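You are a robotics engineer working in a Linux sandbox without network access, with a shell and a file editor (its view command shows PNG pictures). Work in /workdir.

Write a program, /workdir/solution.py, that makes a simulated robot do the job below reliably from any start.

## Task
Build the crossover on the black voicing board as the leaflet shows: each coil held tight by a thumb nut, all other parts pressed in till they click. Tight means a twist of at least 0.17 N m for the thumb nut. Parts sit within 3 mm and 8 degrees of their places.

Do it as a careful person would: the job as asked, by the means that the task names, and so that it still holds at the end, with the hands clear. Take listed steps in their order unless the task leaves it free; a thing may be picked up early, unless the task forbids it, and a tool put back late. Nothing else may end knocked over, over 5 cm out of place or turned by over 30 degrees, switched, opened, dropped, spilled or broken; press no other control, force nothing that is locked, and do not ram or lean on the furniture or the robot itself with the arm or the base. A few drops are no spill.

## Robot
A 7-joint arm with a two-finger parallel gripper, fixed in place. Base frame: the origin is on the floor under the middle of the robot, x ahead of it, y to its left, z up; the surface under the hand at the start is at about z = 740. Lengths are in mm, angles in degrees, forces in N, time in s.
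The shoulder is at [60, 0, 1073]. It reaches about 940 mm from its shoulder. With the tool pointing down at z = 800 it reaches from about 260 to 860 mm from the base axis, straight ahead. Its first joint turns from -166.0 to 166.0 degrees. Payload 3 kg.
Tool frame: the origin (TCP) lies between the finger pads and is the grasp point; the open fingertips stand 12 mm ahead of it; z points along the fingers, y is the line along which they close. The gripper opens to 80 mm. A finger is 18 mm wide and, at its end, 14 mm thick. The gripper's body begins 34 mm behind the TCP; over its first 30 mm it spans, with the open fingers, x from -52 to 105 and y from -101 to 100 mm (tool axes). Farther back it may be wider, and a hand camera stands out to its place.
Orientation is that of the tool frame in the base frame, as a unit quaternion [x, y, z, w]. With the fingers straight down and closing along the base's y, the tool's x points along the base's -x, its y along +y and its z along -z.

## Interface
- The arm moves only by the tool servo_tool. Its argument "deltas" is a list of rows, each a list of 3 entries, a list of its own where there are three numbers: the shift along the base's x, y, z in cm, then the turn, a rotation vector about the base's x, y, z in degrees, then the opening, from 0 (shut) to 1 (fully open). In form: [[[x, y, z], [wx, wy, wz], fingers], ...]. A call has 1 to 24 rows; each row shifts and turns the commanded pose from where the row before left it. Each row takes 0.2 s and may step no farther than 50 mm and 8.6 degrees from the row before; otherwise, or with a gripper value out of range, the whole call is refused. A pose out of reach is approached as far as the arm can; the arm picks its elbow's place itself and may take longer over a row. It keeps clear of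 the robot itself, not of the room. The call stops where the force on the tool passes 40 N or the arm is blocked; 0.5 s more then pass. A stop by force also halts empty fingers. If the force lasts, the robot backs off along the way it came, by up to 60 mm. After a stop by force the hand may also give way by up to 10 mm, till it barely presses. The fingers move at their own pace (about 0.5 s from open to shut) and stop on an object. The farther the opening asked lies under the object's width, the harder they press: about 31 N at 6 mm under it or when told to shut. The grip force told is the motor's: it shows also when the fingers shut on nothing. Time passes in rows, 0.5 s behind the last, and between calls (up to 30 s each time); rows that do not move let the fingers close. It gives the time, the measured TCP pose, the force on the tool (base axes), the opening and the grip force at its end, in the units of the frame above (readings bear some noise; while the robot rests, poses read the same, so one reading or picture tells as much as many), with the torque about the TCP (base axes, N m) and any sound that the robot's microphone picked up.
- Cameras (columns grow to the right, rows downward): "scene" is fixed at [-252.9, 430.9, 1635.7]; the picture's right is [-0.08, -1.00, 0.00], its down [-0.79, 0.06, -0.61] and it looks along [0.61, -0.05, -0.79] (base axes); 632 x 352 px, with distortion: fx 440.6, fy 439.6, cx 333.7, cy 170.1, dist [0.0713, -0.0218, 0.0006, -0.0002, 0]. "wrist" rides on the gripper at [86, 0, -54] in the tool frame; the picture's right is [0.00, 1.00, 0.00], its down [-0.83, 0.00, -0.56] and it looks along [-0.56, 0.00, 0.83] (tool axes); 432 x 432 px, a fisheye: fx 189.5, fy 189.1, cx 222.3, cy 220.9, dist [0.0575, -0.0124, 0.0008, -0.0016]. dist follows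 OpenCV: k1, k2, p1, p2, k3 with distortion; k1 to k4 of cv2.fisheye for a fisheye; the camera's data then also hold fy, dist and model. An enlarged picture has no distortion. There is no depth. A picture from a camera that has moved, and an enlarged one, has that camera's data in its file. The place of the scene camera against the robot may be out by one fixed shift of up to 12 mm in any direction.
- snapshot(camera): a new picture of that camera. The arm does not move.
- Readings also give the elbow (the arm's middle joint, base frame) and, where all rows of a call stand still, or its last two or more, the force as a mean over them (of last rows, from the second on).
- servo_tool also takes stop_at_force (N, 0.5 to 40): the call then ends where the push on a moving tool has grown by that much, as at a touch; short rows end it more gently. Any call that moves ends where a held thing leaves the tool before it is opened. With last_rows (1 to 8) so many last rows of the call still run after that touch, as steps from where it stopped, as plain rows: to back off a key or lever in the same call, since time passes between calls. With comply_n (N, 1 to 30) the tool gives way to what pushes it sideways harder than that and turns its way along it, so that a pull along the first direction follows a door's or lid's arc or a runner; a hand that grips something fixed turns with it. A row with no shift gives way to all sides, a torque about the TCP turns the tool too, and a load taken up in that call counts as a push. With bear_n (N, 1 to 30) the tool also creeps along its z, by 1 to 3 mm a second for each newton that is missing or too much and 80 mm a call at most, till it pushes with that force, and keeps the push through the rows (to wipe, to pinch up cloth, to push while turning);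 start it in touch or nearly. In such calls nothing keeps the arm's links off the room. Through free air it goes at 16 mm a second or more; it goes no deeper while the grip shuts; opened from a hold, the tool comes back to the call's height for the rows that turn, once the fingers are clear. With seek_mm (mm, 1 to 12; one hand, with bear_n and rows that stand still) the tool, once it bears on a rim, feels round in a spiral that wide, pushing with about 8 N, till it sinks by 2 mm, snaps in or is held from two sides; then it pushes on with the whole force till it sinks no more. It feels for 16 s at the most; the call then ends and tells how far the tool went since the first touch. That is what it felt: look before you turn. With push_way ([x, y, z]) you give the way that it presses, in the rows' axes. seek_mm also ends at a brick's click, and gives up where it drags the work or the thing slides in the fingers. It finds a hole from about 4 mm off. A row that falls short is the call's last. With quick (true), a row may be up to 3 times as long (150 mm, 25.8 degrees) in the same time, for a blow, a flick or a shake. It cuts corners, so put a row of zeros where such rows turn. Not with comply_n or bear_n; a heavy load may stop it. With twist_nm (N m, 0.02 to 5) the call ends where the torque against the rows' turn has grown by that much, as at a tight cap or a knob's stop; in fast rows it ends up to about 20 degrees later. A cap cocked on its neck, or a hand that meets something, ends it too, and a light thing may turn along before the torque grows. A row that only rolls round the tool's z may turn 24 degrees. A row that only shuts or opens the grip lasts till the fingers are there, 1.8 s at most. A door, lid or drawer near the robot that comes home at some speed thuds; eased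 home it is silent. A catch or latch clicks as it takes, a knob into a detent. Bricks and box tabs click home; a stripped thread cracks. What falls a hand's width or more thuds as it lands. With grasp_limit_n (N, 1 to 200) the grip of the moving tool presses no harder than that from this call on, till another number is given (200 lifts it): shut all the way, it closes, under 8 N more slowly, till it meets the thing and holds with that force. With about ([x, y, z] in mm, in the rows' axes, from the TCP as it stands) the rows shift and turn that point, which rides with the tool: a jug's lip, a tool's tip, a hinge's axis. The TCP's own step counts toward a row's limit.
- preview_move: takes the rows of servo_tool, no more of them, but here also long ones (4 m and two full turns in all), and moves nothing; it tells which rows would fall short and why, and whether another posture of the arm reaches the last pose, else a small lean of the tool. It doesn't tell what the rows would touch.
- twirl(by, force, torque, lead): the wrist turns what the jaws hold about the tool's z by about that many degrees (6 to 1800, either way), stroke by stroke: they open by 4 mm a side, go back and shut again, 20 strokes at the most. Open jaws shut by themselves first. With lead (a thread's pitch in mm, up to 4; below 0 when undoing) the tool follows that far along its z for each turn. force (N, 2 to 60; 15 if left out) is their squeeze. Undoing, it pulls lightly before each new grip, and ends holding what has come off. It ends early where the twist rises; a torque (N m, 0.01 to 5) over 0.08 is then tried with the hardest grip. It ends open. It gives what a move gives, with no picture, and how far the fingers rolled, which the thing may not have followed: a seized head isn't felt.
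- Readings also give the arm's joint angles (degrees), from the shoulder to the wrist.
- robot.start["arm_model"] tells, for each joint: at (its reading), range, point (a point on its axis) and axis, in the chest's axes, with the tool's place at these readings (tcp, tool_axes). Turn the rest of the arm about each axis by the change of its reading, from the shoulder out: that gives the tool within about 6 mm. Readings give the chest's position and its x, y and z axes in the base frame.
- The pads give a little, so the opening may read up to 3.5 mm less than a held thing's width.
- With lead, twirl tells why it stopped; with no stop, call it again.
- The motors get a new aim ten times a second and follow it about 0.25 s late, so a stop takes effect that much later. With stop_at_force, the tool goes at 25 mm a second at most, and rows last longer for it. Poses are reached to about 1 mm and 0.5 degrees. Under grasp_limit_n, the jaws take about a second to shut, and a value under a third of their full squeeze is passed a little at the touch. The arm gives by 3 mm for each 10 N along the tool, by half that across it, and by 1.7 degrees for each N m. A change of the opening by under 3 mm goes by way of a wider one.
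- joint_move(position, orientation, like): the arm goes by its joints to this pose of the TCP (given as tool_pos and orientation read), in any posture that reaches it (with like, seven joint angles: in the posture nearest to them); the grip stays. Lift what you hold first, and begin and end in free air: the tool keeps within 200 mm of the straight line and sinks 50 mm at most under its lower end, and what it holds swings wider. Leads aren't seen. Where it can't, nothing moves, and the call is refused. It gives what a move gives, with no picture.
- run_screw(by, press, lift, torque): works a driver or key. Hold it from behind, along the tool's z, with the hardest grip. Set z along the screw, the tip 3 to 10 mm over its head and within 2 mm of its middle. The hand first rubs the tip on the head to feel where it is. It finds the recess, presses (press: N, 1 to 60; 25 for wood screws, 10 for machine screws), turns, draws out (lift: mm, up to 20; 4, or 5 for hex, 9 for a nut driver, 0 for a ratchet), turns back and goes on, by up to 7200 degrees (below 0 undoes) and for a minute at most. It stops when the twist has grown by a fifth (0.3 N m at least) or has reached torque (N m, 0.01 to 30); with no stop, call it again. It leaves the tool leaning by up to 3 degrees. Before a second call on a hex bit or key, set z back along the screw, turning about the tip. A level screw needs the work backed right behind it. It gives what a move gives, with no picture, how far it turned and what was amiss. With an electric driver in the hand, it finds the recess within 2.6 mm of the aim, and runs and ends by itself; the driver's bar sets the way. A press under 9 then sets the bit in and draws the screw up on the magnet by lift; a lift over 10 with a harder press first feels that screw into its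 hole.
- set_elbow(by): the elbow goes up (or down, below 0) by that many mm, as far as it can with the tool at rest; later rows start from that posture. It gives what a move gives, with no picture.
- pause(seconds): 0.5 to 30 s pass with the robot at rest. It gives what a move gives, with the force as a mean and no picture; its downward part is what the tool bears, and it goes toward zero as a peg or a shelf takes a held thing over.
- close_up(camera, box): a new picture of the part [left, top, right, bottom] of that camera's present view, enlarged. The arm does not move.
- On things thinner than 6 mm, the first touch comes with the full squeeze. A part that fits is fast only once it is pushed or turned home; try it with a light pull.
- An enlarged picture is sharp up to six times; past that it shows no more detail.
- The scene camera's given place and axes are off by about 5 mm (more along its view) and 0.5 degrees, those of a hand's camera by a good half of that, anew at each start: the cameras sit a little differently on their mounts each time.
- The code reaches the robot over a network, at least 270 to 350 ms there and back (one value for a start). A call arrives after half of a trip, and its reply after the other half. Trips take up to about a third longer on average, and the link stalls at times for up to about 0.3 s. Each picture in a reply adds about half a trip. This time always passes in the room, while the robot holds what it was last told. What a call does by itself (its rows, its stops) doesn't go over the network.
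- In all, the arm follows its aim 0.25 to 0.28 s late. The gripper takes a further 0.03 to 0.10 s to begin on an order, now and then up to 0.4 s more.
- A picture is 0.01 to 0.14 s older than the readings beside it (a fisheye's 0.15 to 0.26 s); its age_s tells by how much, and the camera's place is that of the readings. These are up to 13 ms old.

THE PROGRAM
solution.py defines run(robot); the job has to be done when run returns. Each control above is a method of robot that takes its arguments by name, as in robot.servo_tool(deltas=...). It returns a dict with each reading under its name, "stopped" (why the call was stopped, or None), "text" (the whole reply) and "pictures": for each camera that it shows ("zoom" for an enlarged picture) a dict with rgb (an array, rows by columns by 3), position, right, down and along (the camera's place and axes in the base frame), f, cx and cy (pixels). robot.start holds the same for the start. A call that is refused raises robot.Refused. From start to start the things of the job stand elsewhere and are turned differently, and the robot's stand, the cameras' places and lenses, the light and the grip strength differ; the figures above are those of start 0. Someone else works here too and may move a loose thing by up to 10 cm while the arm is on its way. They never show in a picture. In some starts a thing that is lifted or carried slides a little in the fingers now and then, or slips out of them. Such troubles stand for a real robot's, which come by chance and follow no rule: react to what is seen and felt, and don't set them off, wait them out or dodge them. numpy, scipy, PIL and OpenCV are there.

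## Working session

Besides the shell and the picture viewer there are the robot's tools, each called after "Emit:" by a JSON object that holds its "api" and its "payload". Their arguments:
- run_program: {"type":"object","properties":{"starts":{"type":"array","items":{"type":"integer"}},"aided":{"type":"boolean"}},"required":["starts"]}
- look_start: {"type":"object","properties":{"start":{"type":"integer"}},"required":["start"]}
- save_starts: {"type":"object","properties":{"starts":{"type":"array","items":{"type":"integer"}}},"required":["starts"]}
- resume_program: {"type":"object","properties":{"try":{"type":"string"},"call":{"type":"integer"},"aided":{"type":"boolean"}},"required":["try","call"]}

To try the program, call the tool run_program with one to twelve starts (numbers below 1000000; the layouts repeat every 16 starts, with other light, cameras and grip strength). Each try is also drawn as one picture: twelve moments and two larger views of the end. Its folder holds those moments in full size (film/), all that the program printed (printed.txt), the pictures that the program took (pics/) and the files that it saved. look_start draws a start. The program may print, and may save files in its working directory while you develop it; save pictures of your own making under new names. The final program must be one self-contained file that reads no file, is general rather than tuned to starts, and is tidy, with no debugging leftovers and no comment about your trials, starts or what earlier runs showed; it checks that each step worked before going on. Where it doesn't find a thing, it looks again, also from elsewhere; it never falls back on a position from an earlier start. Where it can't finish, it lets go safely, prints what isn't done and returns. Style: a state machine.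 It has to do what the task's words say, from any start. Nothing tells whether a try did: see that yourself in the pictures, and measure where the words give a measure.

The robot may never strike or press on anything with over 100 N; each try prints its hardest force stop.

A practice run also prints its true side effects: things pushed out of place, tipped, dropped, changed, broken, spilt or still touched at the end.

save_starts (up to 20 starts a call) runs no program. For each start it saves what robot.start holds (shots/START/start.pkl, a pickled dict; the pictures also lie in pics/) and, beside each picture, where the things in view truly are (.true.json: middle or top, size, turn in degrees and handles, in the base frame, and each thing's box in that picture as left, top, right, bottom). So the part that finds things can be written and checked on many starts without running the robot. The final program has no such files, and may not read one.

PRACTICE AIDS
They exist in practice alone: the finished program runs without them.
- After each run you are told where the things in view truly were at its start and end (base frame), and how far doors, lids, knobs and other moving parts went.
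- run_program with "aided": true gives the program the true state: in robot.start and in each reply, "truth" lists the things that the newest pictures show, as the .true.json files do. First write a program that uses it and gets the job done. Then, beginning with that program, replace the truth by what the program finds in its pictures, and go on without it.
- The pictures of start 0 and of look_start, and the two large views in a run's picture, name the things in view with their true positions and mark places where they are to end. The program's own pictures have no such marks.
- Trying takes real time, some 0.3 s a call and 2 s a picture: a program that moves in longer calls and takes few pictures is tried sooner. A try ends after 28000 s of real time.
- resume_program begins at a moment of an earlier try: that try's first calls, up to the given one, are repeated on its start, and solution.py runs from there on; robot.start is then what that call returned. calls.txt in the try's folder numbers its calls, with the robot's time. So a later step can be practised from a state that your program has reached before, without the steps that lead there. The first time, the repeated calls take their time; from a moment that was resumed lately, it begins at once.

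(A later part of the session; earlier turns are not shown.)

```bash
cd /workdir; ls; ls src; wc -l src/*; cat shim.py; cat build.py
```

```text
ba.py
ba2.py
ba3.py
build.py
coarse.py
collect.py
dev.py
dv.py
lib0.py
lib1.py
mont.py
pics
runs
rv.py
shim.py
shots
sol.py
solution.py
src
start0
sweep.py
t_cal.py
t_close.py
t_col.py
t_dims.py
t_hand.py
t_plan.py
t_survey.py
tmp
a_geometry.py
b_things.py
c_view.py
d_match.py
e_bench.py
f_arm.py
g_plan.py
h_eyes.py
i_job.py
  117 src/a_geometry.py
  265 src/b_things.py
  151 src/c_view.py
  228 src/d_match.py
  100 src/e_bench.py
  139 src/f_arm.py
  135 src/g_plan.py
   92 src/h_eyes.py
  362 src/i_job.py
 1589 total


# ======================= dev shim
import sys, time, pickle, traceback
np.set_printoptions(precision=2, suppress=True, linewidth=200)
LOG = dict(views=[], events=[])
def _say(*a): print('   ', *a)
def _wrap(owner, name, after):
    f = getattr(owner, name) if not isinstance(owner, dict) else owner[name]
    def g(*a, **k):
        t = time.process_time(); r = f(*a, **k); after(r, time.process_time() - t, *a, **k); return r
    g.__name__ = name
    if isinstance(owner, dict): owner[name] = g
    else: setattr(owner, name, g)
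_V0 = View.__init__
def _v(self, picture, *a, **k):
    _V0(self, picture, *a, **k); self.pic = picture; self.args = [np.array(x) for x in a]; self.n = len(LOG['views']); LOG['views'].append(self)
View.__init__ = _v
def _b(F):
    B = inverse(JOB.bench.board) @ F
    return f'{B[:3,3]} yaw {heading(B[:3,0]):.1f} tilt {angle(B[:3,2],Z):.1f}'
def _ev(tag, views, **k): LOG['events'].append(dict(tag=tag, views=[v.n for v in views], **k))
_wrap(globals(), 'calibrate', lambda r, t, views, b: (_say('cal', r[0][:3,3], heading(r[0][:3,0]).round(2), r[1][:3,3], rotvec(r[1]), round(r[2],3), f'{t:.0f}s'), _ev('cal', views, board=b)))
_wrap(globals(), 'find_board', lambda r, t, *a: _say('board', r[0][:3,3], heading(r[0][:3,0]).round(1), round(r[1],2)))
_wrap(globals(), 'find_leaflet', lambda r, t, *a: _say('leaflet', _b(r[0]), round(r[1],2), f'{t:.0f}s'))
_wrap(globals(), 'scan', lambda r, t, b, views, tiles, kinds, astray=None: (_say('scan', [v.n for v in views], ', '.join(f'{p.kind.name[:7]} {p.score:.2f}' for p in r), f'{t:.0f}s'), _ev('scan', views, parts=[(p.kind.name, p.frame, p.score) for p in r], astray=astray and astray.name)))
_wrap(globals(), 'locate', lambda r, t, views, kind, frame, floor, ups: (_say('locate', kind.name, f'{r[0]:.2f}', _b(r[1]), r[1][:3,3], f'{t:.0f}s'), _ev('locate', views, kind=kind.name, start=frame, floor=floor, ups=ups, frame=r[1], score=r[0])))
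_wrap(globals(), 'find_legs', lambda r, t, views, kind, frame: (_say('legs', f'{r[0]:.2f}', _b(r[1]), 'x', r[1][:3,0]), _ev('legs', views, kind=kind.name, start=frame, frame=r[1], score=r[0])))
def _ih(r, t, view, kind, frame):
    T = inverse(view.tool); _say('hand', view.n, f'{r[0]:.2f}', (T @ r[1])[:3,3] - (T @ frame)[:3,3], rotvec(T @ r[1] @ inverse(T @ frame)))
    _ev('hand', [view], kind=kind.name, start=frame, frame=r[1], score=r[0])
_wrap(globals(), 'in_hand', _ih)
_wrap(globals(), 'height_over', lambda r, t, view, kind, seat: (_say('check', view.n, f'{r[0]:.2f}', r[1]), _ev('check', [view], kind=kind.name, start=seat, frame=raised(seat, r[1]), score=r[0])))
def _re(r, t, arm, corners):
    if not r: _say('unreachable', posture(corners[-1]), strain(np.array(corners)).max().round(2))
_wrap(Arm, 'reaches', _re)
STATE = ['']
def _call(r, t, arm, control, **k):
    d = arm.reading; j = JOB
    if STATE[0] in ('insert', 'set_down', 'tighten') or r or d.get('heard') or VERBOSE:
        ref = j.way.goal @ j.grip if j.grip is not None else None
        e = (inverse(j.bench.board)[:3,:3] @ (arm.pose[:3,3] - ref[:3,3]), rotvec(arm.pose @ inverse(ref))) if ref is not None else (arm.pose[:3,3],)
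        _say(' ', control[:5], len(k.get('deltas', [])), *[f'{x}={k[x]}' for x in ('bear_n','seek_mm') if x in k], *e, 'F', d.get('mean force', d['contact_force']), 'w', d['gripper_width'], d.get('heard') or '', d.get('fingers rolled',''), (r or '').replace('the force on the tool changed by as much as was asked','FORCE').replace('stopped in ','')[:90])
_wrap(Arm, 'call', _call)
VERBOSE = False
def _state(name):
    f = getattr(Job, name)
    def g(self):
        STATE[0] = name; t = time.process_time()
        if name not in ('choose', 'check', 'plan', 'carry'): print(f'> {name} t={self.arm.reading["time_s"]:.0f}')
        r = f(self)
        if name == 'plan' and r.__name__ == 'pick':
            w = self.way; _say('way', 'fit' if self.fitting else 'aside ' + _b(w.goal), w.width, inverse(w.grip)[:3,3], posture(self.part.frame @ w.grip), posture(w.goal @ w.grip), f'{time.process_time()-t:.0f}s')
        if name == 'pick': _say('w', self.arm.width, 'grip', inverse(self.grip)[:3,3])
        return r
    g.__name__ = name; setattr(Job, name, g)
for _n in 'locate_board calibrate survey choose search inspect find_legs plan pick carry insert set_down tighten advance recover finish check look_around make_room'.split():
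    if hasattr(Job, _n): _state(_n)
def run(robot):
    global JOB
    out = sys.stdout; sys.stdout = open('log.txt', 'w', buffering=1); t0 = time.time()
    JOB = Job(robot)
    try:
        if 'PRE' in globals(): PRE(JOB)
        JOB.run()
    except Exception: traceback.print_exc(file=sys.stdout); print('CRASH', file=out)
    b = JOB.bench
    pickle.dump(dict(events=LOG['events'], board=b and b.board, leaflet=b and b.leaflet, mount=JOB.eyes.mount, cast=JOB.eyes.cast,
        parts=b and [(p.kind.name, p.frame, p.score, p.slot and p.slot.name) for p in b.parts],
        views=[dict(pic=v.pic, tool=getattr(v,'tool',None), opening=getattr(v,'opening',None)) for v in LOG['views']]), open('data.pkl', 'wb'))
    print('left', len(JOB.todo), 'robot s', JOB.arm.reading['time_s'], 'cpu', round(time.process_time()), 'pics', len(LOG['views']), file=out)
import glob,sys
s=''.join(open(f).read() for f in sorted(glob.glob('/workdir/src/[a-y]_*.py')))
open('/workdir/sol.py','w').write(s)
if len(sys.argv)>1:
    open('/workdir/solution.py','w').write(s+''.join(open('/workdir/'+f).read() for f in sys.argv[1:] if f!='final'))
```

```bash
cd /workdir; cat src/a_geometry.py src/b_things.py
```

```text
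"""Builds the two-way crossover on the voicing board, step by step as the leaflet shows.

Lengths are in mm and angles in degrees. A pose is a 4x4 matrix in the base frame.
The board's frame has u to the right, v toward the leaflet and its origin in the middle of the top face.
"""
from dataclasses import dataclass, field
from functools import reduce
from itertools import islice, product

import cv2
import numpy as np
from scipy.optimize import least_squares
from scipy.spatial import cKDTree
from scipy.spatial.transform import Rotation

X, Y, Z = np.eye(3)


# ---------------------------------------------------------------- geometry

def pose(rotation=np.eye(3), position=(0, 0, 0)):
    """Pose(s) from rotation matrices and positions; leading axes broadcast."""
    rotation, position = np.asarray(rotation, float), np.asarray(position, float)
    out = np.zeros(np.broadcast_shapes(rotation.shape[:-2], position.shape[:-1]) + (4, 4))
    out[..., :3, :3], out[..., :3, 3], out[..., 3, 3] = rotation, position, 1
    return out


def shift(x=0, y=0, z=0):
    return pose(position=(x, y, z))


def rotation(vector):
    vector = np.asarray(vector, float)
    return Rotation.from_rotvec(vector.reshape(-1, 3), degrees=True).as_matrix().reshape(vector.shape + (3,))


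def turn(axis, degrees):
    return pose(rotation(np.multiply.outer(degrees, axis)))


def rotvec(matrix):
    return Rotation.from_matrix(matrix[..., :3, :3]).as_rotvec(degrees=True)


def inverse(frame):
    back = np.swapaxes(frame[..., :3, :3], -1, -2)
    return pose(back, -(back @ frame[..., :3, 3:])[..., 0])


def place(frame, points):
    return np.asarray(points, float) @ np.swapaxes(frame[..., :3, :3], -1, -2) + (
        frame[:3, 3] if frame.ndim == 2 else frame[..., None, :3, 3])


def nudged(frame, step):
    """The pose shifted by step[:3] and turned about its own origin by step[3:], both in base axes."""
    step = np.asarray(step, float)
    return pose(rotation(step[..., 3:]) @ frame[..., :3, :3], frame[..., :3, 3] + step[..., :3])


def raised(frame, height):
    return shift(z=height) @ frame


def unit(vector):
    return vector / (np.linalg.norm(vector, axis=-1, keepdims=True) + 1e-9)


def dot(a, b):
    return np.sum(a * b, -1, keepdims=True)


def wrap(degrees, low=-180):
    return (degrees - low) % 360 + low


def heading(vector):
    return np.degrees(np.arctan2(vector[..., 1], vector[..., 0]))


def angle(a, b):
    return np.degrees(np.arccos(np.clip(np.sum(unit(a) * unit(b), -1), -1, 1)))


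def apart(a, b):
    return np.linalg.norm(a[..., :3, 3] - b[..., :3, 3], axis=-1)


def turned_by(a, b):
    """The angle between the orientations of two poses."""
    return np.degrees(np.arccos(np.clip((np.sum(a[..., :3, :3] * b[..., :3, :3], (-1, -2)) - 1) / 2, -1, 1)))


def about_origin(frame, turns):
    """A pose turned in base axes about its own origin."""
    return pose(turns[..., :3, :3] @ frame[:3, :3], frame[:3, 3])


def circle(count):
    steps = np.arange(count) * 2 * np.pi / count
    return np.c_[np.cos(steps), np.sin(steps), 0 * steps]


def grid(*axes):
    return np.stack(np.meshgrid(*axes, indexing="ij"), -1).reshape(-1, len(axes))


def span(low, high, step):
    return np.linspace(low, high, int(np.ceil((high - low) / step)) + 1)


def shell(low, high, step):
    """Points on the surface of a box."""
    points = grid(*(span(a, b, step) for a, b in zip(low, high)))
    return points[(np.isclose(points, low) | np.isclose(points, high)).any(1)]


# ---------------------------------------------------------------- shapes

class Solid:
    """A box (three sizes) or an upright cylinder (diameter and height) round a centre."""

    def __init__(self, size, centre=(0, 0, 0)):
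        self.round = len(size) == 2
        self.half = np.array([size[0], size[-2], size[-1]]) / 2
        self.centre = np.array(centre, float)

    def crossing(self, points, ways, grow=0.0):
        """Where rays enter and leave the solid, as multiples of their ways."""
        start, half, ways = points - self.centre, self.half + grow, ways + 1e-9
        near, far = (-half * np.sign(ways) - start) / ways, (half * np.sign(ways) - start) / ways
        if self.round:
            a, b = np.sum(ways[..., :2] ** 2, -1), np.sum(start[..., :2] * ways[..., :2], -1)
            root = np.sqrt(np.maximum(b * b - a * (np.sum(start[..., :2] ** 2, -1) - half[0] ** 2), 0))
            return np.maximum(near[..., 2], (-b - root) / a), np.minimum(far[..., 2], (root - b) / a)
        return reduce(np.maximum, near.T).T, reduce(np.minimum, far.T).T

    def holds(self, points, grow=0.0):
        off = abs(points - self.centre)
        if self.round:
            off[..., 0], off[..., 1] = np.hypot(off[..., 0], off[..., 1]), 0
        return (off < self.half + grow).all(-1)

    def hides(self, points, eye, grow=-0.2):
        near, far = self.crossing(points, eye - points, grow)
        return np.maximum(near, 0) < np.minimum(far, 1)

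    def edges(self, step):
        if self.round:
            return [ring(self.centre + side * self.half * Z, self.half[0], step) for side in (-1, 1)]
        corners = self.centre + self.half * np.array(list(product((-1, 1), repeat=3)))
        return [line(a, b, step) for a in corners for b in corners if (a < b).sum() == 1 and (a <= b).all()]

    def flanks(self, eye, step):
        """The two straight sides of a cylinder's outline, for each eye."""
        towards = (eye - self.centre) * (1, 1, 0)
        inward = np.minimum(self.half[0] / (np.linalg.norm(towards, axis=-1, keepdims=True) + 1e-9), 1)
        across = np.cross(Z, unit(towards)) * np.sqrt(1 - inward ** 2)
        axis = line(self.centre - self.half * Z, self.centre + self.half * Z, step)[:, :3]
        return np.concatenate([axis + self.half[0] * (unit(towards) * inward + side * across) for side in (-1, 1)], -2)

    def skin(self, step):
        points = shell(-self.half, self.half, step)
        if self.round:
            points[:, :2] = unit(points[:, :2]) * abs(points[:, :2]).max(1, keepdims=True)
        return points + self.centre


def line(start, end, step):
    """Points along an edge, each followed by the piece of edge that it stands for."""
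    count = max(2, round(np.linalg.norm(np.subtract(end, start)) / step))
    piece = np.subtract(end, start) / count
    return np.c_[start + np.outer(np.arange(count) + 0.5, piece), np.tile(piece, (count, 1))]


def ring(centre, radius, step):
    spokes = circle(max(12, round(2 * np.pi * radius / step))) * radius
    return np.c_[centre + spokes, np.cross(Z, spokes) * 2 * np.pi / len(spokes)]


def loop(corners, step):
    return np.vstack([line(a, b, step) for a, b in zip(corners, np.roll(corners, -1, 0))])


def patch(points, normals):
    """Points on a part's surface, each followed by the normal there."""
    return np.c_[points, np.broadcast_to(normals, np.shape(points))]


def faces(solid, step):
    """Patches all over a box, away from its edges."""
    points = solid.skin(step) - solid.centre
    outer = abs(points) > solid.half - 0.1
    return patch(points + solid.centre, np.sign(points) * outer)[outer.sum(1) == 1]


def belt(radius, heights):
    return np.vstack([patch(circle(16) * radius + Z * z, circle(16)) for z in heights])


def lids(radii, heights):
    return np.vstack([patch(circle(12) * r + Z * z, Z * np.sign(z)) for r in radii for z in heights])


@dataclass(frozen=True)
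class Paint:
    """Log ratios of red and of blue to green, against the table's, and whether it stands out dark or pale."""
    red: float
    blue: float
    dark: bool = False
    pale: bool = False


COPPER, BRASS, BLACK = Paint(0.6, -0.42), Paint(0.2, -0.9), Paint(0.01, 0.02, dark=True)
LEG = 7


@dataclass(eq=False)
class Kind:
    """What one sort of part looks like. Its frame lies in the middle of the body, z up as it sits on the board."""
    name: str
    body: Solid
    solids: list
    paints: dict
    marks: list
    rests: tuple = (Z,)     # the directions that may point up when it lies still
    pitch: float = 0        # between its two legs, if it has any
    hold: Solid = None      # what the fingers meet, if not the whole body

    def __post_init__(self):
        self.step = np.clip(self.body.half.sum() / 16, 2, 8)
        self.legs = [Solid((2, LEG), (side * self.pitch / 2, 0, -self.body.half[2] - LEG / 2))
                     for side in (-1, 1) if self.pitch]
        self.edges = np.vstack([edge for solid in self.solids for edge in solid.edges(self.step)] + self.marks)
        self.hull = self.body.skin(2 * self.step)
        self.skin = np.vstack([self.hull] + [leg.skin(4) for leg in self.legs])
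        self.spins = self.body.round and not self.pitch

    def outline(self, eye, legs):
        """Points and pieces of the edges, for eyes given in the part's frame."""
        edges = [np.broadcast_to(self.edges, (len(eye),) + self.edges.shape)]
        for solid in self.solids + self.legs * legs:
            if solid.round and solid.half[2] > 1.5:
                points = solid.flanks(eye, self.step)
                edges.append(np.concatenate([points, 0 * points + 4 * solid.half * Z / points.shape[1]], -1))
        edges = np.concatenate(edges, 1)
        return edges[..., :3], edges[..., 3:]

    def hides(self, points, eye):
        return np.any([solid.hides(points, eye) for solid in self.solids], 0)


def coil(name, diameter, height, paint):
    ends = (-height / 2, height / 2)
    flanges = [Solid((diameter, 2), Z * (z - np.sign(z))) for z in ends]
    winding = Solid((diameter - 5.6, height - 4))
    return Kind(name, Solid((diameter, height)), flanges + [winding],
                {paint: lids((0.2 * diameter, 0.4 * diameter), ends), COPPER: belt(winding.half[0], (-height / 5, 0))},
                [ring(Z * z, 3.5, 1) for z in ends], (Z, X))


def resistor(name, paint):
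    seams = [loop([(x, -5.8, -5.8), (x, 5.8, -5.8), (x, 5.8, 5.8), (x, -5.8, 5.8)], 2.5) for x in (-22, 22)]
    return Kind(name, Solid((56, 12, 12)), [Solid((55.4, 11.6, 11.6))], {paint: faces(Solid((44, 12, 12)), 4)}, seams)


def terminal():
    screws = [ring((x, 0, 12), 3.5, 1.5) for x in (-5.2, 5.2)]
    mouths = [loop([(x - 3, y, 0), (x + 3, y, 0), (x + 3, y, 7), (x - 3, y, 7)], 2) for x in (-5.1, 5.1) for y in (-7, 7)]
    body = Solid((22, 14, 24))
    plastic = faces(body, 2.5)
    x, y, z = plastic[:, :3].T
    bare = ~((abs(abs(x) - 5.1) < 4) & np.where(z > 11, abs(y) < 4, abs(z - 3.5) < 4))
    return Kind("terminal block", body, [Solid((21.5, 13.5, 23.5))], {Paint(-0.6, -0.38): plastic[bare][::2]},
                screws + mouths, (Z, Y, X, -Z))


def thumb_nut():
    knurl, collar = Solid((24.3, 8.6), Z * 2.4), Solid((14, 5), -Z * 4.5)
    return Kind("thumb nut", Solid((25, 14)), [knurl, collar],
                {BRASS: np.vstack([lids((4, 10), (7, -2)), belt(12.2, (0, 2, 4))])},
                [ring(Z * z, 4.3, 1.5) for z in (-7, 7)], (Z, -Z, X), hold=knurl)


def box_capacitor(name, size, pitch, paint):
    body = Solid(size)
    return Kind(name, body, [Solid(np.subtract(size, 0.6))], {paint: faces(body, 5)}, [], (Z, Y, X, -Z), pitch)


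def round_capacitor():
    sleeve = np.vstack([belt(12.5, (-16, -10, 0, 10, 16)), lids((11,), (19,)), lids((4, 9), (-19,))])
    return Kind("round capacitor", Solid((25, 38)), [Solid((24.8, 37.2))], {BLACK: sleeve},
                [ring(Z * 19, 9.9, 2)], (Z, Y, -Z), 10)


def leaflet():
    sheet = Solid((423, 307, 1), (0, 153.5, -0.5))
    panels = ([(79, 12, 0), (191, 12, 0), (191, 81, 0), (79, 81, 0)], [(-61, 39, 0), (43, 9, 0), (62, 62, 0), (-38, 91, 0)])
    return Kind("leaflet", sheet, [sheet], {Paint(0.02, -0.04): faces(sheet, 30)}, [loop(p, 6) for p in panels])


# ---------------------------------------------------------------- the bench and the leaflet's steps

BOARD = (320, 200, 18)
RINGS = ((-108, 60, 29.6), (-25, 60, 24.6), (45, 60, 19.6))                     # u, v, radius
SOCKETS = ((-75, -6, 44, 22, 30), (-8, -6, 34, 18, 22.5), (50, -6, 28, 15, 15),  # u, v, length, width, pitch
           (122, 62, 24, 18, 10), (122, 2, 24, 18, 10))
FRAMES = {"LOW": (-136, -2), "IN": (-136, -50), "HIGH": (136, -56)}
CLIPS = ((-68, -68), (2, -68), (72, -68))
SOCKET_TOP, FRAME_TOP, CLIP_TOP, STUD_OVER_COIL = 8, 9, 13, 12.5
TRAY = Solid((140, 170, 15), (274, 25, -10.5))
TABLE = ((-490, -240), (465, 330))                                               # the working area's corners
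TEST_GEAR = Solid((260, 700, 95), (-635, 100, 29.5))

WHITE_RESISTOR = resistor("white resistor", Paint(0.01, -0.01, pale=True))
GREEN_RESISTOR = resistor("green resistor", Paint(-0.27, -0.2))
TERMINAL, NUT, ROUND_CAPACITOR = terminal(), thumb_nut(), round_capacitor()
COILS = (coil("cream coil", 56, 26, Paint(0.04, -0.13)), coil("orange coil", 46, 22, Paint(0.42, -0.5)),
         coil("grey coil", 36, 19, Paint(-0.01, 0.02)))
BOX_CAPACITORS = (box_capacitor("red capacitor", (42, 20, 32), 30, Paint(0.8, -0.04)),
                  box_capacitor("blue capacitor", (32, 16, 26), 22.5, Paint(-0.32, 0.48)),
                  box_capacitor("yellow capacitor", (26, 13, 21), 15, Paint(0.1, -0.95)))
KINDS = (WHITE_RESISTOR, GREEN_RESISTOR, TERMINAL, NUT, ROUND_CAPACITOR, *COILS, *BOX_CAPACITORS)
LEAFLET, LEAFLET_LEAN = leaflet(), 30


@dataclass(eq=False)
class Slot:
    """A part's place on the board; entry is how far above its seat the part first meets its holder."""
    name: str
    kind: Kind
    u: float
    v: float
    floor: float
    entry: float

    def seat(self, board):
        return board @ shift(self.u, self.v, self.floor + self.kind.body.half[2])

    def seats(self, board):
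        """The seat in all turns that are alike."""
        return self.seat(board) @ turn(Z, np.arange(0, 360, 30 if self.kind.spins else 180))


def leaflet_steps():
    """All places, in the order of the leaflet's steps."""
    resistors = (WHITE_RESISTOR, GREEN_RESISTOR, WHITE_RESISTOR)
    studs = [(f"L{i + 1}", kind, u, v, 2 * kind.body.half[2]) for i, (kind, (u, v, _)) in enumerate(zip(COILS, RINGS))]
    capacitors = BOX_CAPACITORS + (ROUND_CAPACITOR,) * 2
    return ([Slot(f"R{i + 1}", kind, *at, 4, CLIP_TOP - 4) for i, (kind, at) in enumerate(zip(resistors, CLIPS))]
            + [Slot(name, TERMINAL, *at, 0, FRAME_TOP) for name, at in FRAMES.items()]
            + [Slot(name, kind, u, v, 0, height + STUD_OVER_COIL) for name, kind, u, v, height in studs]
            + [Slot(name, NUT, u, v, height, STUD_OVER_COIL) for name, _, u, v, height in studs]
            + [Slot(f"C{i + 1}", kind, *at[:2], SOCKET_TOP, LEG) for i, (kind, at) in enumerate(zip(capacitors, SOCKETS))])


def fixtures():
    """All that is fixed to the bench, in the board's frame."""
    def block(u, v, *size):
        return Solid(size, (u, v, size[-1] / 2))

    return ([Solid(BOARD, -Z * BOARD[2] / 2), TRAY, TEST_GEAR]
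            + [block(u, v, length, width, SOCKET_TOP) for u, v, length, width, _ in SOCKETS]
            + [block(u, v, 28, 20, FRAME_TOP) for u, v in FRAMES.values()]
            + [block(u + side * 26, v, 10, 20, CLIP_TOP) for u, v in CLIPS for side in (-1, 1)]
            + [block(u, v, 6, 2 * kind.body.half[2] + STUD_OVER_COIL) for kind, (u, v, _) in zip(COILS, RINGS)])


CAMERA = pose(np.array([[0, 1, 0], [-0.8269, 0, -0.5623], [-0.5623, 0, 0.8269]]).T, (86, 0, -54))
PAD = (9, -10, 12)              # a finger pad's half width, and where it begins and ends along the tool's z
PALM = -34


def finger_solids(opening):
    return [Solid((width, thickness, high - low), (0, side * (opening + thickness) / 2, (low + high) / 2))
            for side in (-1, 1) for width, thickness, low, high in ((18, 14, -6, 12), (20, 19, -16, -6), (22, 24, PALM, -16))]


HAND_BODY = (Solid((48, 202, 40), (0, 0, -54)), Solid((66, 214, 46), (0, 0, -92)), Solid((34, 42, 42), (-36, 0, -65)))
CAMERA_BODY = np.vstack([place(CAMERA, Solid((32, 30, 30), -Z * 19).skin(6)), Solid((70, 18, 30), (60, 0, -88)).skin(9)])
WRIST = np.vstack([Solid((184, 55), -Z * 137).skin(25), Solid((124, 140), -Z * 230).skin(25)])
```

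```bash
cd /workdir; cat src/c_view.py src/d_match.py
```

```text
# ---------------------------------------------------------------- pictures

def blur(image, sigma):
    return cv2.GaussianBlur(image, (0, 0), sigma)


def sample(image, pixels):
    """Bilinear samples of an image at pixels of any shape; zero outside of it."""
    flat = np.ascontiguousarray(pixels, np.float32).reshape(-1, 2)
    padded = np.resize(flat, (len(flat) // 1024 + 1, 1024, 2))
    values = cv2.remap(image, padded, None, cv2.INTER_LINEAR).reshape(padded.size // 2, -1)
    return values[:len(flat)].reshape(pixels.shape[:-1] + image.shape[2:])


def peak(response):
    """Column and row of a map's maximum, between the pixels, and its value."""
    row, column = np.unravel_index(response.argmax(), response.shape)
    padded = np.pad(response, 1, mode="reflect")
    lines = padded[row + 1, column:column + 3], padded[row:row + 3, column + 1]
    offsets = [0.5 * (a - c) / min(a - 2 * b + c, -1e-9) for a, b, c in lines]
    return np.add((column, row), offsets), response[row, column]


class Lens:
    """Where a camera stands and how it projects."""

    def __init__(self, picture):
        left, _, right = np.linalg.svd(np.array([picture[k] for k in ("right", "down", "along")], float).T)
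        self.given = self.pose = pose(left @ right, picture["position"])
        self.focal = np.array([picture["f"], picture.get("fy", picture["f"])])
        self.middle = np.array([picture["cx"], picture["cy"]]) - 0.4
        self.model, self.dist = picture.get("model"), picture.get("dist")

    def grain(self, point):
        """The width of a pixel at a point."""
        return max((point - self.pose[:3, 3]) @ self.pose[:3, 2], 50) / self.focal[0]

    def project(self, points):
        local = (points - self.pose[:3, 3]) @ self.pose[:3, :3]
        plane, k = local[..., :2], self.dist
        if self.model == "fisheye":
            radius = np.linalg.norm(plane, axis=-1, keepdims=True) + 1e-9
            theta = np.arctan2(radius, local[..., 2:])
            plane = plane / radius * theta * np.polyval([*k[::-1], 1], np.minimum(theta, 1.5) ** 2)
        else:
            plane = plane / np.maximum(local[..., 2:], 1e-3)
            if k is not None:
                plane = plane * np.polyval([k[1], k[0], 1], np.minimum(np.sum(plane ** 2, -1, keepdims=True), 2))
        return plane * self.focal + self.middle


class View(Lens):
    """A picture as log brightness and two colour ratios, which shadows hardly change."""

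    def __init__(self, picture, mount=np.eye(4), cast=0, tool=None, opening=None):
        super().__init__(picture)
        self.pose, self.tool, self.opening = self.given @ mount, tool, opening
        red, green, blue = np.log(picture["rgb"].astype(np.float32) + 12).transpose(2, 0, 1)
        self.image = np.dstack([(red + green + blue) / 3, red - green, blue - green]) - np.float32(cast)
        self.size = np.array(red.shape[::-1])

    def shows(self, points, margin=2):
        pixels = self.project(points)
        inside = (pixels >= margin) & (pixels < self.size - 1 - margin)
        return inside[..., 0] & inside[..., 1]

    def behind_fingers(self, points):
        back = inverse(self.tool)
        points, eye = place(back, points), place(back, self.pose[:3, 3])
        return np.any([solid.hides(points, eye, -0.8) for solid in finger_solids(self.opening)], 0)

    def flatten(self, frame, us, vs):
        """The picture laid on the plane z = 0 of a frame, rows along v and columns along u, and the plane's points."""
        points = place(frame, grid(vs, us, [0])[:, [1, 0, 2]]).reshape(len(vs), len(us), 3)
        pixels = self.project(points).astype(np.float32)
        return cv2.remap(self.image, pixels, None, cv2.INTER_LINEAR, borderMode=cv2.BORDER_REPLICATE), points


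def contrast(image, fine, coarse):
    return blur(image, fine) - blur(image, coarse)


def board_pattern(res, yaw):
    """The empty board's bright and dark marks, turned by yaw, and the area that they cover."""
    steps = np.arange(-(210 // res), 210 // res + 1) * res
    u, v, _ = place(turn(Z, -yaw), grid(steps, steps, [0])[:, [1, 0, 2]]).reshape(len(steps), -1, 3).transpose(2, 0, 1)
    marks = np.where((abs(u) < BOARD[0] / 2) & (abs(v) < BOARD[1] / 2), 0.0, 0.5)
    for su, sv, length, width, _ in SOCKETS:
        marks[(abs(u - su) < length / 2) & (abs(v - sv) < width / 2)] = 1.2
    for ru, rv, radius in RINGS:
        marks[abs(np.hypot(u - ru, v - rv) - radius) < res / 2] = 0.5
    marks[(abs(u) < 68) & (abs(v + 91) < 4)] = 0.5
    marks, area = contrast(marks, 1, 20 / res), (abs(u) < BOARD[0] / 2 + 12) & (abs(v) < BOARD[1] / 2 + 12)
    return ((marks - marks[area].mean()) * area).astype(np.float32), area.astype(np.float32)


def find_board(view, around, reach, yaws, res):
    """The best match of the board within reach of a point, and how good it is (0 to 1)."""
    steps = [np.arange(-r - 210, r + 211, res) for r in reach]
    flat, points = view.flatten(pose(position=around), *steps)
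    image = np.clip(contrast(flat[..., 0], 1, 20 / res), -0.5, 0.5) * view.shows(points).astype(np.float32)
    matches = []
    for yaw in yaws:
        marks, area = board_pattern(res, yaw)
        match = cv2.matchTemplate(image, marks, cv2.TM_CCORR) / np.linalg.norm(marks)
        at, score = peak(match / np.sqrt(cv2.matchTemplate(image ** 2, area, cv2.TM_CCORR) + 5))
        matches.append((score, yaw, *(at * res - reach)))
    score, yaw, dx, dy = max(matches)
    return pose(position=around) @ shift(dx, dy) @ turn(Z, yaw), score


def board_marks(view, board, reach):
    """Pairs of a point on the board and its pixel, for the rings and socket holes that a view shows."""
    marks = [((u, v, 0), radius + 3, lambda r, radius=radius: np.exp(-((r - radius) / 0.8) ** 2), 0.35)
             for u, v, radius in RINGS]
    marks += [((u + side * pitch / 2, v, SOCKET_TOP), 3.5, lambda r: np.tanh((r - 1.3) * 2), 0.6)
              for u, v, _, _, pitch in SOCKETS for side in (-1, 1) if reach < pitch / 2]
    pairs, res = [], 0.25
    for point, half, profile, least in marks:
        frame = board @ shift(*point)
        inner, outer = (np.arange(-round(h / res), round(h / res) + 1) * res for h in (half, half + reach))
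        flat, points = view.flatten(frame, outer, outer)
        pattern = profile(np.hypot(*np.meshgrid(inner, inner))).astype(np.float32)
        at, score = peak(cv2.matchTemplate(contrast(flat[..., 0], 0.5, 12), pattern, cv2.TM_CCOEFF_NORMED))
        offset = at * res - reach
        if score > least and abs(offset).max() < reach - res and view.shows(points).mean() > 0.9:
            pairs.append((*point, *view.project(place(frame, [*offset, 0]))))
    return np.reshape(pairs, (-1, 5))


def calibrate(views, board):
    """The board's pose and the error of the camera's mount, from views of the board; also the misfit left."""
    def model(x):
        return nudged(board, [*x[:3], 0, 0, x[3]]), nudged(np.eye(4), x[4:])

    def misfit(x):
        frame, mount = model(x)
        errors = [x[4:] / (200, 200, 200, 20, 20, 20)]
        for view, pairs in zip(views, seen):
            view.pose = view.given @ mount
            errors.append(view.grain(frame[:3, 3]) * (view.project(place(frame, pairs[:, :3])) - pairs[:, 3:]).ravel())
        return np.concatenate(errors)

    x = np.zeros(10)
    for reach, loss, scale in ((16, "soft_l1", 0.5), (4, "soft_l1", 0.2), (2.5, "cauchy", 0.2)):
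        seen = [board_marks(view, model(x)[0], reach) for view in views]
        x = least_squares(misfit, x, loss=loss, f_scale=scale).x
        errors = misfit(x)
    return *model(x), np.median(abs(errors)) if len(errors) > 50 else np.inf


# ---------------------------------------------------------------- finding parts

SURE, LIKELY, FAINT = 0.42, 0.25, 0.14       # ratings of a match


class Sight:
    """A view prepared for matching: how well each pixel fits each slant of edge, and each paint."""
    SLANTS = 12

    def __init__(self, view, target, res=0.75, held=False):
        self.view, self.held = view, held
        self.scale = min(1.0, view.grain(target) / res)
        self.res = view.grain(target) / self.scale
        self.image = cv2.resize(view.image, None, fx=self.scale, fy=self.scale, interpolation=cv2.INTER_AREA)
        dx, dy = (cv2.Sobel(blur(self.image, 0.7), cv2.CV_32F, *order, scale=0.125) for order in ((1, 0), (0, 1)))
        cos, sin = np.sum(dx * dx - dy * dy, -1), np.sum(2 * dx * dy, -1)
        power = np.hypot(cos, sin) + 1e-9
        sharp = np.maximum(np.sqrt(power) - 0.8 * blur(np.sqrt(power), 2.5), 0)
        self.sharp = sharp / (sharp + 0.01)
        cos, sin = (blur(part * self.sharp / power, 0.8) for part in (cos, sin))
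        slants = np.arange(self.SLANTS) * 2 * np.pi / self.SLANTS
        self.edges = np.stack([cos * np.cos(a) + sin * np.sin(a) for a in slants]).astype(np.float32)
        self.painted = {}

    def standing_out(self, operation, width):
        kernel = np.ones((int(width / self.res) | 1,) * 2, np.uint8)
        return cv2.morphologyEx(blur(self.image[..., 0], 1), operation, kernel)

    def paint(self, paint):
        if paint not in self.painted:
            colour, tint = np.array([paint.red, paint.blue], np.float32), self.image[..., 1:]
            share = np.clip(tint @ colour / (colour @ colour), 0.6, 1.5)
            spread = (0.16 if paint.dark else 0.06) + 0.2 * np.linalg.norm(colour) * share
            fit = np.exp(-np.sum((tint - share[..., None] * colour) ** 2, -1) / spread ** 2 / 2)
            if paint.dark and not self.held:
                fit *= np.clip((self.standing_out(cv2.MORPH_BLACKHAT, 43) - 0.55) / 0.3, 0, 1)
            if paint.pale and not self.held:
                fit *= np.clip((self.standing_out(cv2.MORPH_TOPHAT, 24) - 0.05) / 0.08, 0, 1)
            self.painted[paint] = fit
        return self.painted[paint]

    def cells(self, pixels):
        """Indices into a flattened map."""
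        column, row = np.rint((pixels + 0.5) * self.scale - 0.5).astype(np.int64).T
        return (row * self.image.shape[1] + column).T

    def visible(self, kind, frames, local):
        """Base-frame points and whether each is in sight, for points of a part at several poses."""
        eye, points = self.view.pose[:3, 3], place(frames, local)
        seen = ~kind.hides(local, place(inverse(frames), [eye])) & self.view.shows(points)
        return points, seen & ~self.view.behind_fingers(points) if self.held else seen

    def outline(self, kind, frames, legs=True):
        """Points of a part's edges, their pixels, the normals there and their weights."""
        local, pieces = kind.outline(place(inverse(frames), [self.view.pose[:3, 3]]), legs)
        points, seen = self.visible(kind, frames, local)
        pixels = self.view.project(points)
        along = self.view.project(place(frames, local + pieces)) - pixels
        return points, pixels, unit(along[..., ::-1] * (1, -1)), seen * np.linalg.norm(along, axis=-1)

    def scores(self, kind, frames, offsets, legs=True):
        """For each pose and each offset from it, how well all four sides and all paints fit: 0 to about 0.8."""
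        eye, middle = self.view.pose[:3, 3], frames[:, :3, 3].mean(0)
        moves = self.cells(self.view.project(middle + offsets) - self.view.project(middle) + 0.5 / self.scale - 0.5)

        def sums(values, cells, weights):
            return np.array([w[..., used] @ values.take(c[used, None] + moves, mode="clip") for c, w, used
                             in zip(cells, weights.astype(np.float32), weights.any(1))])

        _, pixels, normals, weights = self.outline(kind, frames, legs)
        outward = heading(normals) + 180 * (np.sum(normals * (pixels - self.view.project(frames[:, None, :3, 3])), -1) < 0)
        main = np.angle(np.sum(weights * np.exp(4j * np.radians(outward)), 1, keepdims=True), deg=True) / 4
        weights = weights[:, None] * (np.rint((outward - main) / 90)[:, None] % 4 == np.arange(4)[:, None])
        weights *= self.view.grain(middle)
        slant = np.rint(outward / 180 * self.SLANTS).astype(int) % self.SLANTS
        lengths = weights.sum(2, keepdims=True) + 1e-6
        sides = np.maximum(sums(self.edges, self.cells(pixels) + slant * self.sharp.size, weights) / lengths, 0)
        score = np.exp(np.sum(np.log(sides + 0.05) * lengths ** 0.5, 1) / np.sum(lengths ** 0.5, 1)) - 0.05
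        score *= np.minimum(lengths.sum(1) / (3 * kind.body.half.sum()), 1)
        for paint, local in kind.paints.items():
            points, seen = self.visible(kind, frames, local[:, :3])
            facing = np.sum(unit(eye - points) * (place(frames, local[:, :3] + local[:, 3:]) - points), -1)
            weights = (seen * np.maximum(facing - 0.2, 0))[:, None]
            share = (sums(self.paint(paint), self.cells(self.view.project(points)), weights) + 0.3) / (weights.sum(2, keepdims=True) + 0.5)
            score *= np.minimum(share[:, 0] / 0.6, 1)
        return score


def spread(step, *reaches):
    """Offsets on a grid that reaches so far along each axis."""
    return grid(*(span(-reach, reach, step) for reach in reaches))


def match(sights, kind, frames, offsets, legs=True):
    """The rating and the pose of the best of some poses, each tried at all offsets."""
    scores = np.mean([sight.scores(kind, frames, offsets, legs) for sight in sights], 0)
    best, offset = np.unravel_index(scores.argmax(), scores.shape)
    return scores.max(), pose(position=offsets[offset]) @ frames[best]


def rating(sights, kind, frame, legs=True):
    return float(np.mean([sight.scores(kind, frame[None], np.zeros((1, 3)), legs) for sight in sights]))


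def refine(sights, kind, frame, slack, axes=np.eye(3), legs=True, reaches=(2.0, 1.2, 0.7, 0.5)):
    """Pulls a pose onto the nearest edges; slack says how far it may shift along and turn about the axes."""
    basis, state = np.kron(np.eye(2), axes) * slack, np.zeros(6)
    for reach in reaches:
        now, system, pull = nudged(frame, basis @ state), np.eye(6), -state
        for sight in sights:
            view = sight.view
            points, pixels, normals, weights = (a[0] for a in sight.outline(kind, now[None], legs))
            size = view.grain(now[:3, 3])
            steps = np.linspace(-reach, reach, 21) * max(1, size / 0.35)
            profile = pixels[:, None] + normals[:, None] * steps[:, None] / size
            strength = np.linalg.norm(sample(view.image, profile + normals[:, None] * 0.8)
                                      - sample(view.image, profile - normals[:, None] * 0.8), axis=-1)
            tops = (strength[:, 1:-1] >= strength[:, :-2]) & (strength[:, 1:-1] > strength[:, 2:])
            worth = tops * strength[:, 1:-1] / (strength[:, 1:-1] + 0.06) * np.exp(-(steps[1:-1] / steps[-1]) ** 2)
            gaps, trust = steps[1:-1][worth.argmax(1)], worth.max(1) ** 2 * weights * size / 0.5
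            moves = np.stack([(basis[:3, k] + np.cross(np.radians(basis[3:, k]), points - now[:3, 3])) for k in range(6)])
            slopes = np.sum((view.project(points + moves * 1e-3) - pixels) * normals, -1).T * size * 1e3
            system, pull = system + slopes.T @ (slopes * trust[:, None]), pull + slopes.T @ (gaps * trust)
        state = state + np.linalg.solve(system, pull)
    return nudged(frame, basis @ state)


def upended(up):
    """The least turn that brings a direction of a part to the top."""
    return turn(unit(np.cross(up, Z)) if abs(up[2]) < 0.999 else X, angle(up, Z))


def resting(kind, turns, point, legs=True):
    """Poses with these turns whose lowest point lies on the level of a point."""
    skin = kind.skin if legs else kind.hull
    return pose(turns[..., :3, :3], point - np.multiply.outer(np.min(turns[..., 2, :3] @ skin.T, -1), Z))


def rest_turns(kind, ups, step=10):
    turns = []
    for up in ups:
        level = abs(up[2]) > 0.999
        turns += [turn(Z, yaw) @ upended(up) for yaw in ([0] if level and kind.body.round else range(0, 180 if level else 360, step))]
    return np.array(turns)


def spot(sight, kind, turns, tiles, least):
    """Rated poses of all parts of a kind that a view shows on some tiles, which are 40 mm wide."""
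    probes = tiles[:, None] + spread(4, 20, 20, 0) + Z * kind.body.half[2]
    cells, shown = sight.cells(sight.view.project(probes)), sight.view.shows(probes)
    promising = np.ones(len(tiles), bool)
    for paint in kind.paints:
        reach = np.ones((int(kind.body.half[0] * 2.6 / sight.res) if paint is COPPER else 1,) * 2, np.uint8)
        promise = cv2.dilate(blur(sight.paint(paint), 1 if paint is COPPER else 2), reach)
        promising &= (promise.take(cells, mode="clip") * shown).max(1) > 0.45
    found = []
    for tile in tiles[promising]:
        score, frame = match([sight], kind, resting(kind, turns, tile, legs=False), spread(1.5, 22, 22, 0), legs=False)
        if score > least / 2:
            around = about_origin(frame, turn(Z, span(-6, 6, 3)))
            found.append(match([sight], kind, around, spread(1, 5, 5, 0), legs=False))
    return [(score, frame) for score, frame in found if score > least]


def polish(sights, kind, frame, axes, ways, steps):
    """Climbs to the best rating by turns about some axes and shifts along some ways, in ever smaller steps."""
    for step in steps:
        turns = pose(rotation(spread(1, *[1] * len(axes)) @ np.reshape(axes, (-1, 3)) * step * 3)) if len(axes) else np.eye(4)[None]
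        offsets = spread(1, *[3] * len(ways)) @ np.array(ways) * step / 2
        frame = match(sights, kind, about_origin(frame, turns), offsets, legs=False)[1]
    return frame


def any_turn(kind):
    """Turns of a part to all sides, about 14 degrees apart."""
    index = np.arange(220)
    height = 1 - (index + 0.5) / 110
    ups = np.c_[np.sqrt(1 - height[:, None] ** 2) * np.c_[np.cos(2.4 * index), np.sin(2.4 * index)], height]
    tilts = inverse(np.array([upended(up) for up in ups]))
    return (tilts[:, None] @ turn(Z, [0] if kind.body.round else np.arange(0, 180, 15))).reshape(-1, 4, 4)


def locate(views, kind, frame, floor, ups):
    """The rating and the exact pose of a part that two views show near a pose: at rest on a floor, or else tilted."""
    sights = [Sight(view, frame[:3, 3]) for view in views]
    frame = match(sights, kind, resting(kind, rest_turns(kind, ups, 6), floor, legs=False), spread(1, 9, 9, 0), legs=False)[1]
    frame = polish(sights, kind, frame, [Z], [X, Y], (0.8, 0.5))
    flat = refine(sights, kind, frame, (3, 3, 0, 0, 0, 8), legs=False)
    score = rating(sights, kind, flat, legs=False)
    if score > SURE and (flat[2, 2] > 0.99 or not kind.body.round):
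        return score, flat
    coarse, middle = [Sight(view, floor, res=1.4) for view in views], np.r_[frame[:2, 3], floor[2] + kind.body.half.min() + 6]
    starts = [match(coarse, kind, pose(turns[:, :3, :3], middle), spread(2, 12, 12, 14), legs=False)
              for turns in np.array_split(any_turn(kind), 10)]
    starts = [flat] + [start for _, start in sorted(starts, key=lambda start: -start[0])[:4]]
    frames = [refine(sights, kind, polish(sights, kind, start, [X, Y, Z], [X, Y, Z], (2, 1.4, 1, 0.6)), (3, 3, 3, 8, 8, 8), legs=False)
              for start in starts]
    rated = [(rating(sights, kind, frame, legs=False) - 0.04, frame) for frame in frames]
    return max([(score, flat)] + rated, key=lambda pair: pair[0])


def find_legs(views, kind, frame):
    """How well the legs of a part that lies on its side are seen, and its pose with the legs where they are."""
    turns = turn(Z, np.arange(0, 180, 3) if kind.body.round else [0])
    frames = np.concatenate([frame @ turns, frame @ turn(X, 180) @ turns])
    legs = Kind("legs", kind.body, [kind.body], {}, [], pitch=kind.pitch)
    fits = 0
    for view in views:
        sight = Sight(view, frame[:3, 3], res=0.35)
        local = np.concatenate([leg.flanks(place(inverse(frames), [view.pose[:3, 3]]), 0.7) for leg in kind.legs], 1)
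        points, seen = sight.visible(legs, frames, local)
        pixels = view.project(points)
        slant = np.rint((heading(view.project(place(frames, local + Z)) - pixels) + 90) / 180 * Sight.SLANTS).astype(int)
        cells = sight.cells(pixels[:, None] + spread(1, 2, 2)[:, None] * 0.3 / view.grain(frame[:3, 3]))
        fit = sight.edges.take(cells + (slant % Sight.SLANTS * sight.sharp.size)[:, None], mode="clip")
        fits = fits + np.sum(fit * seen[:, None], 2).max(1) / (seen.sum(1) + 10) / len(views)
    return fits.max(), frames[fits.argmax()]


def find_leaflet(views, table):
    """The pose of the leaflet's sheet, which leans back behind the board, and its rating."""
    sights = [Sight(view, table[:3, 3], res=2.5) for view in views]
    leans = turn(Z, span(-21, 21, 3)) @ turn(X, 90 - LEAFLET_LEAN)
    found = [match(sights, LEAFLET, table @ shift(u, v) @ leans, spread(3, 12, 12, 0))
             for u, v in grid(span(-168, 168, 24), span(130, 298, 24))]
    frame = refine(sights, LEAFLET, max(found, key=lambda f: f[0])[1], (9, 9, 0, 0, 0, 3), reaches=(3, 2, 1, 1))
    return frame, rating(sights, LEAFLET, frame) * len(sights)
```

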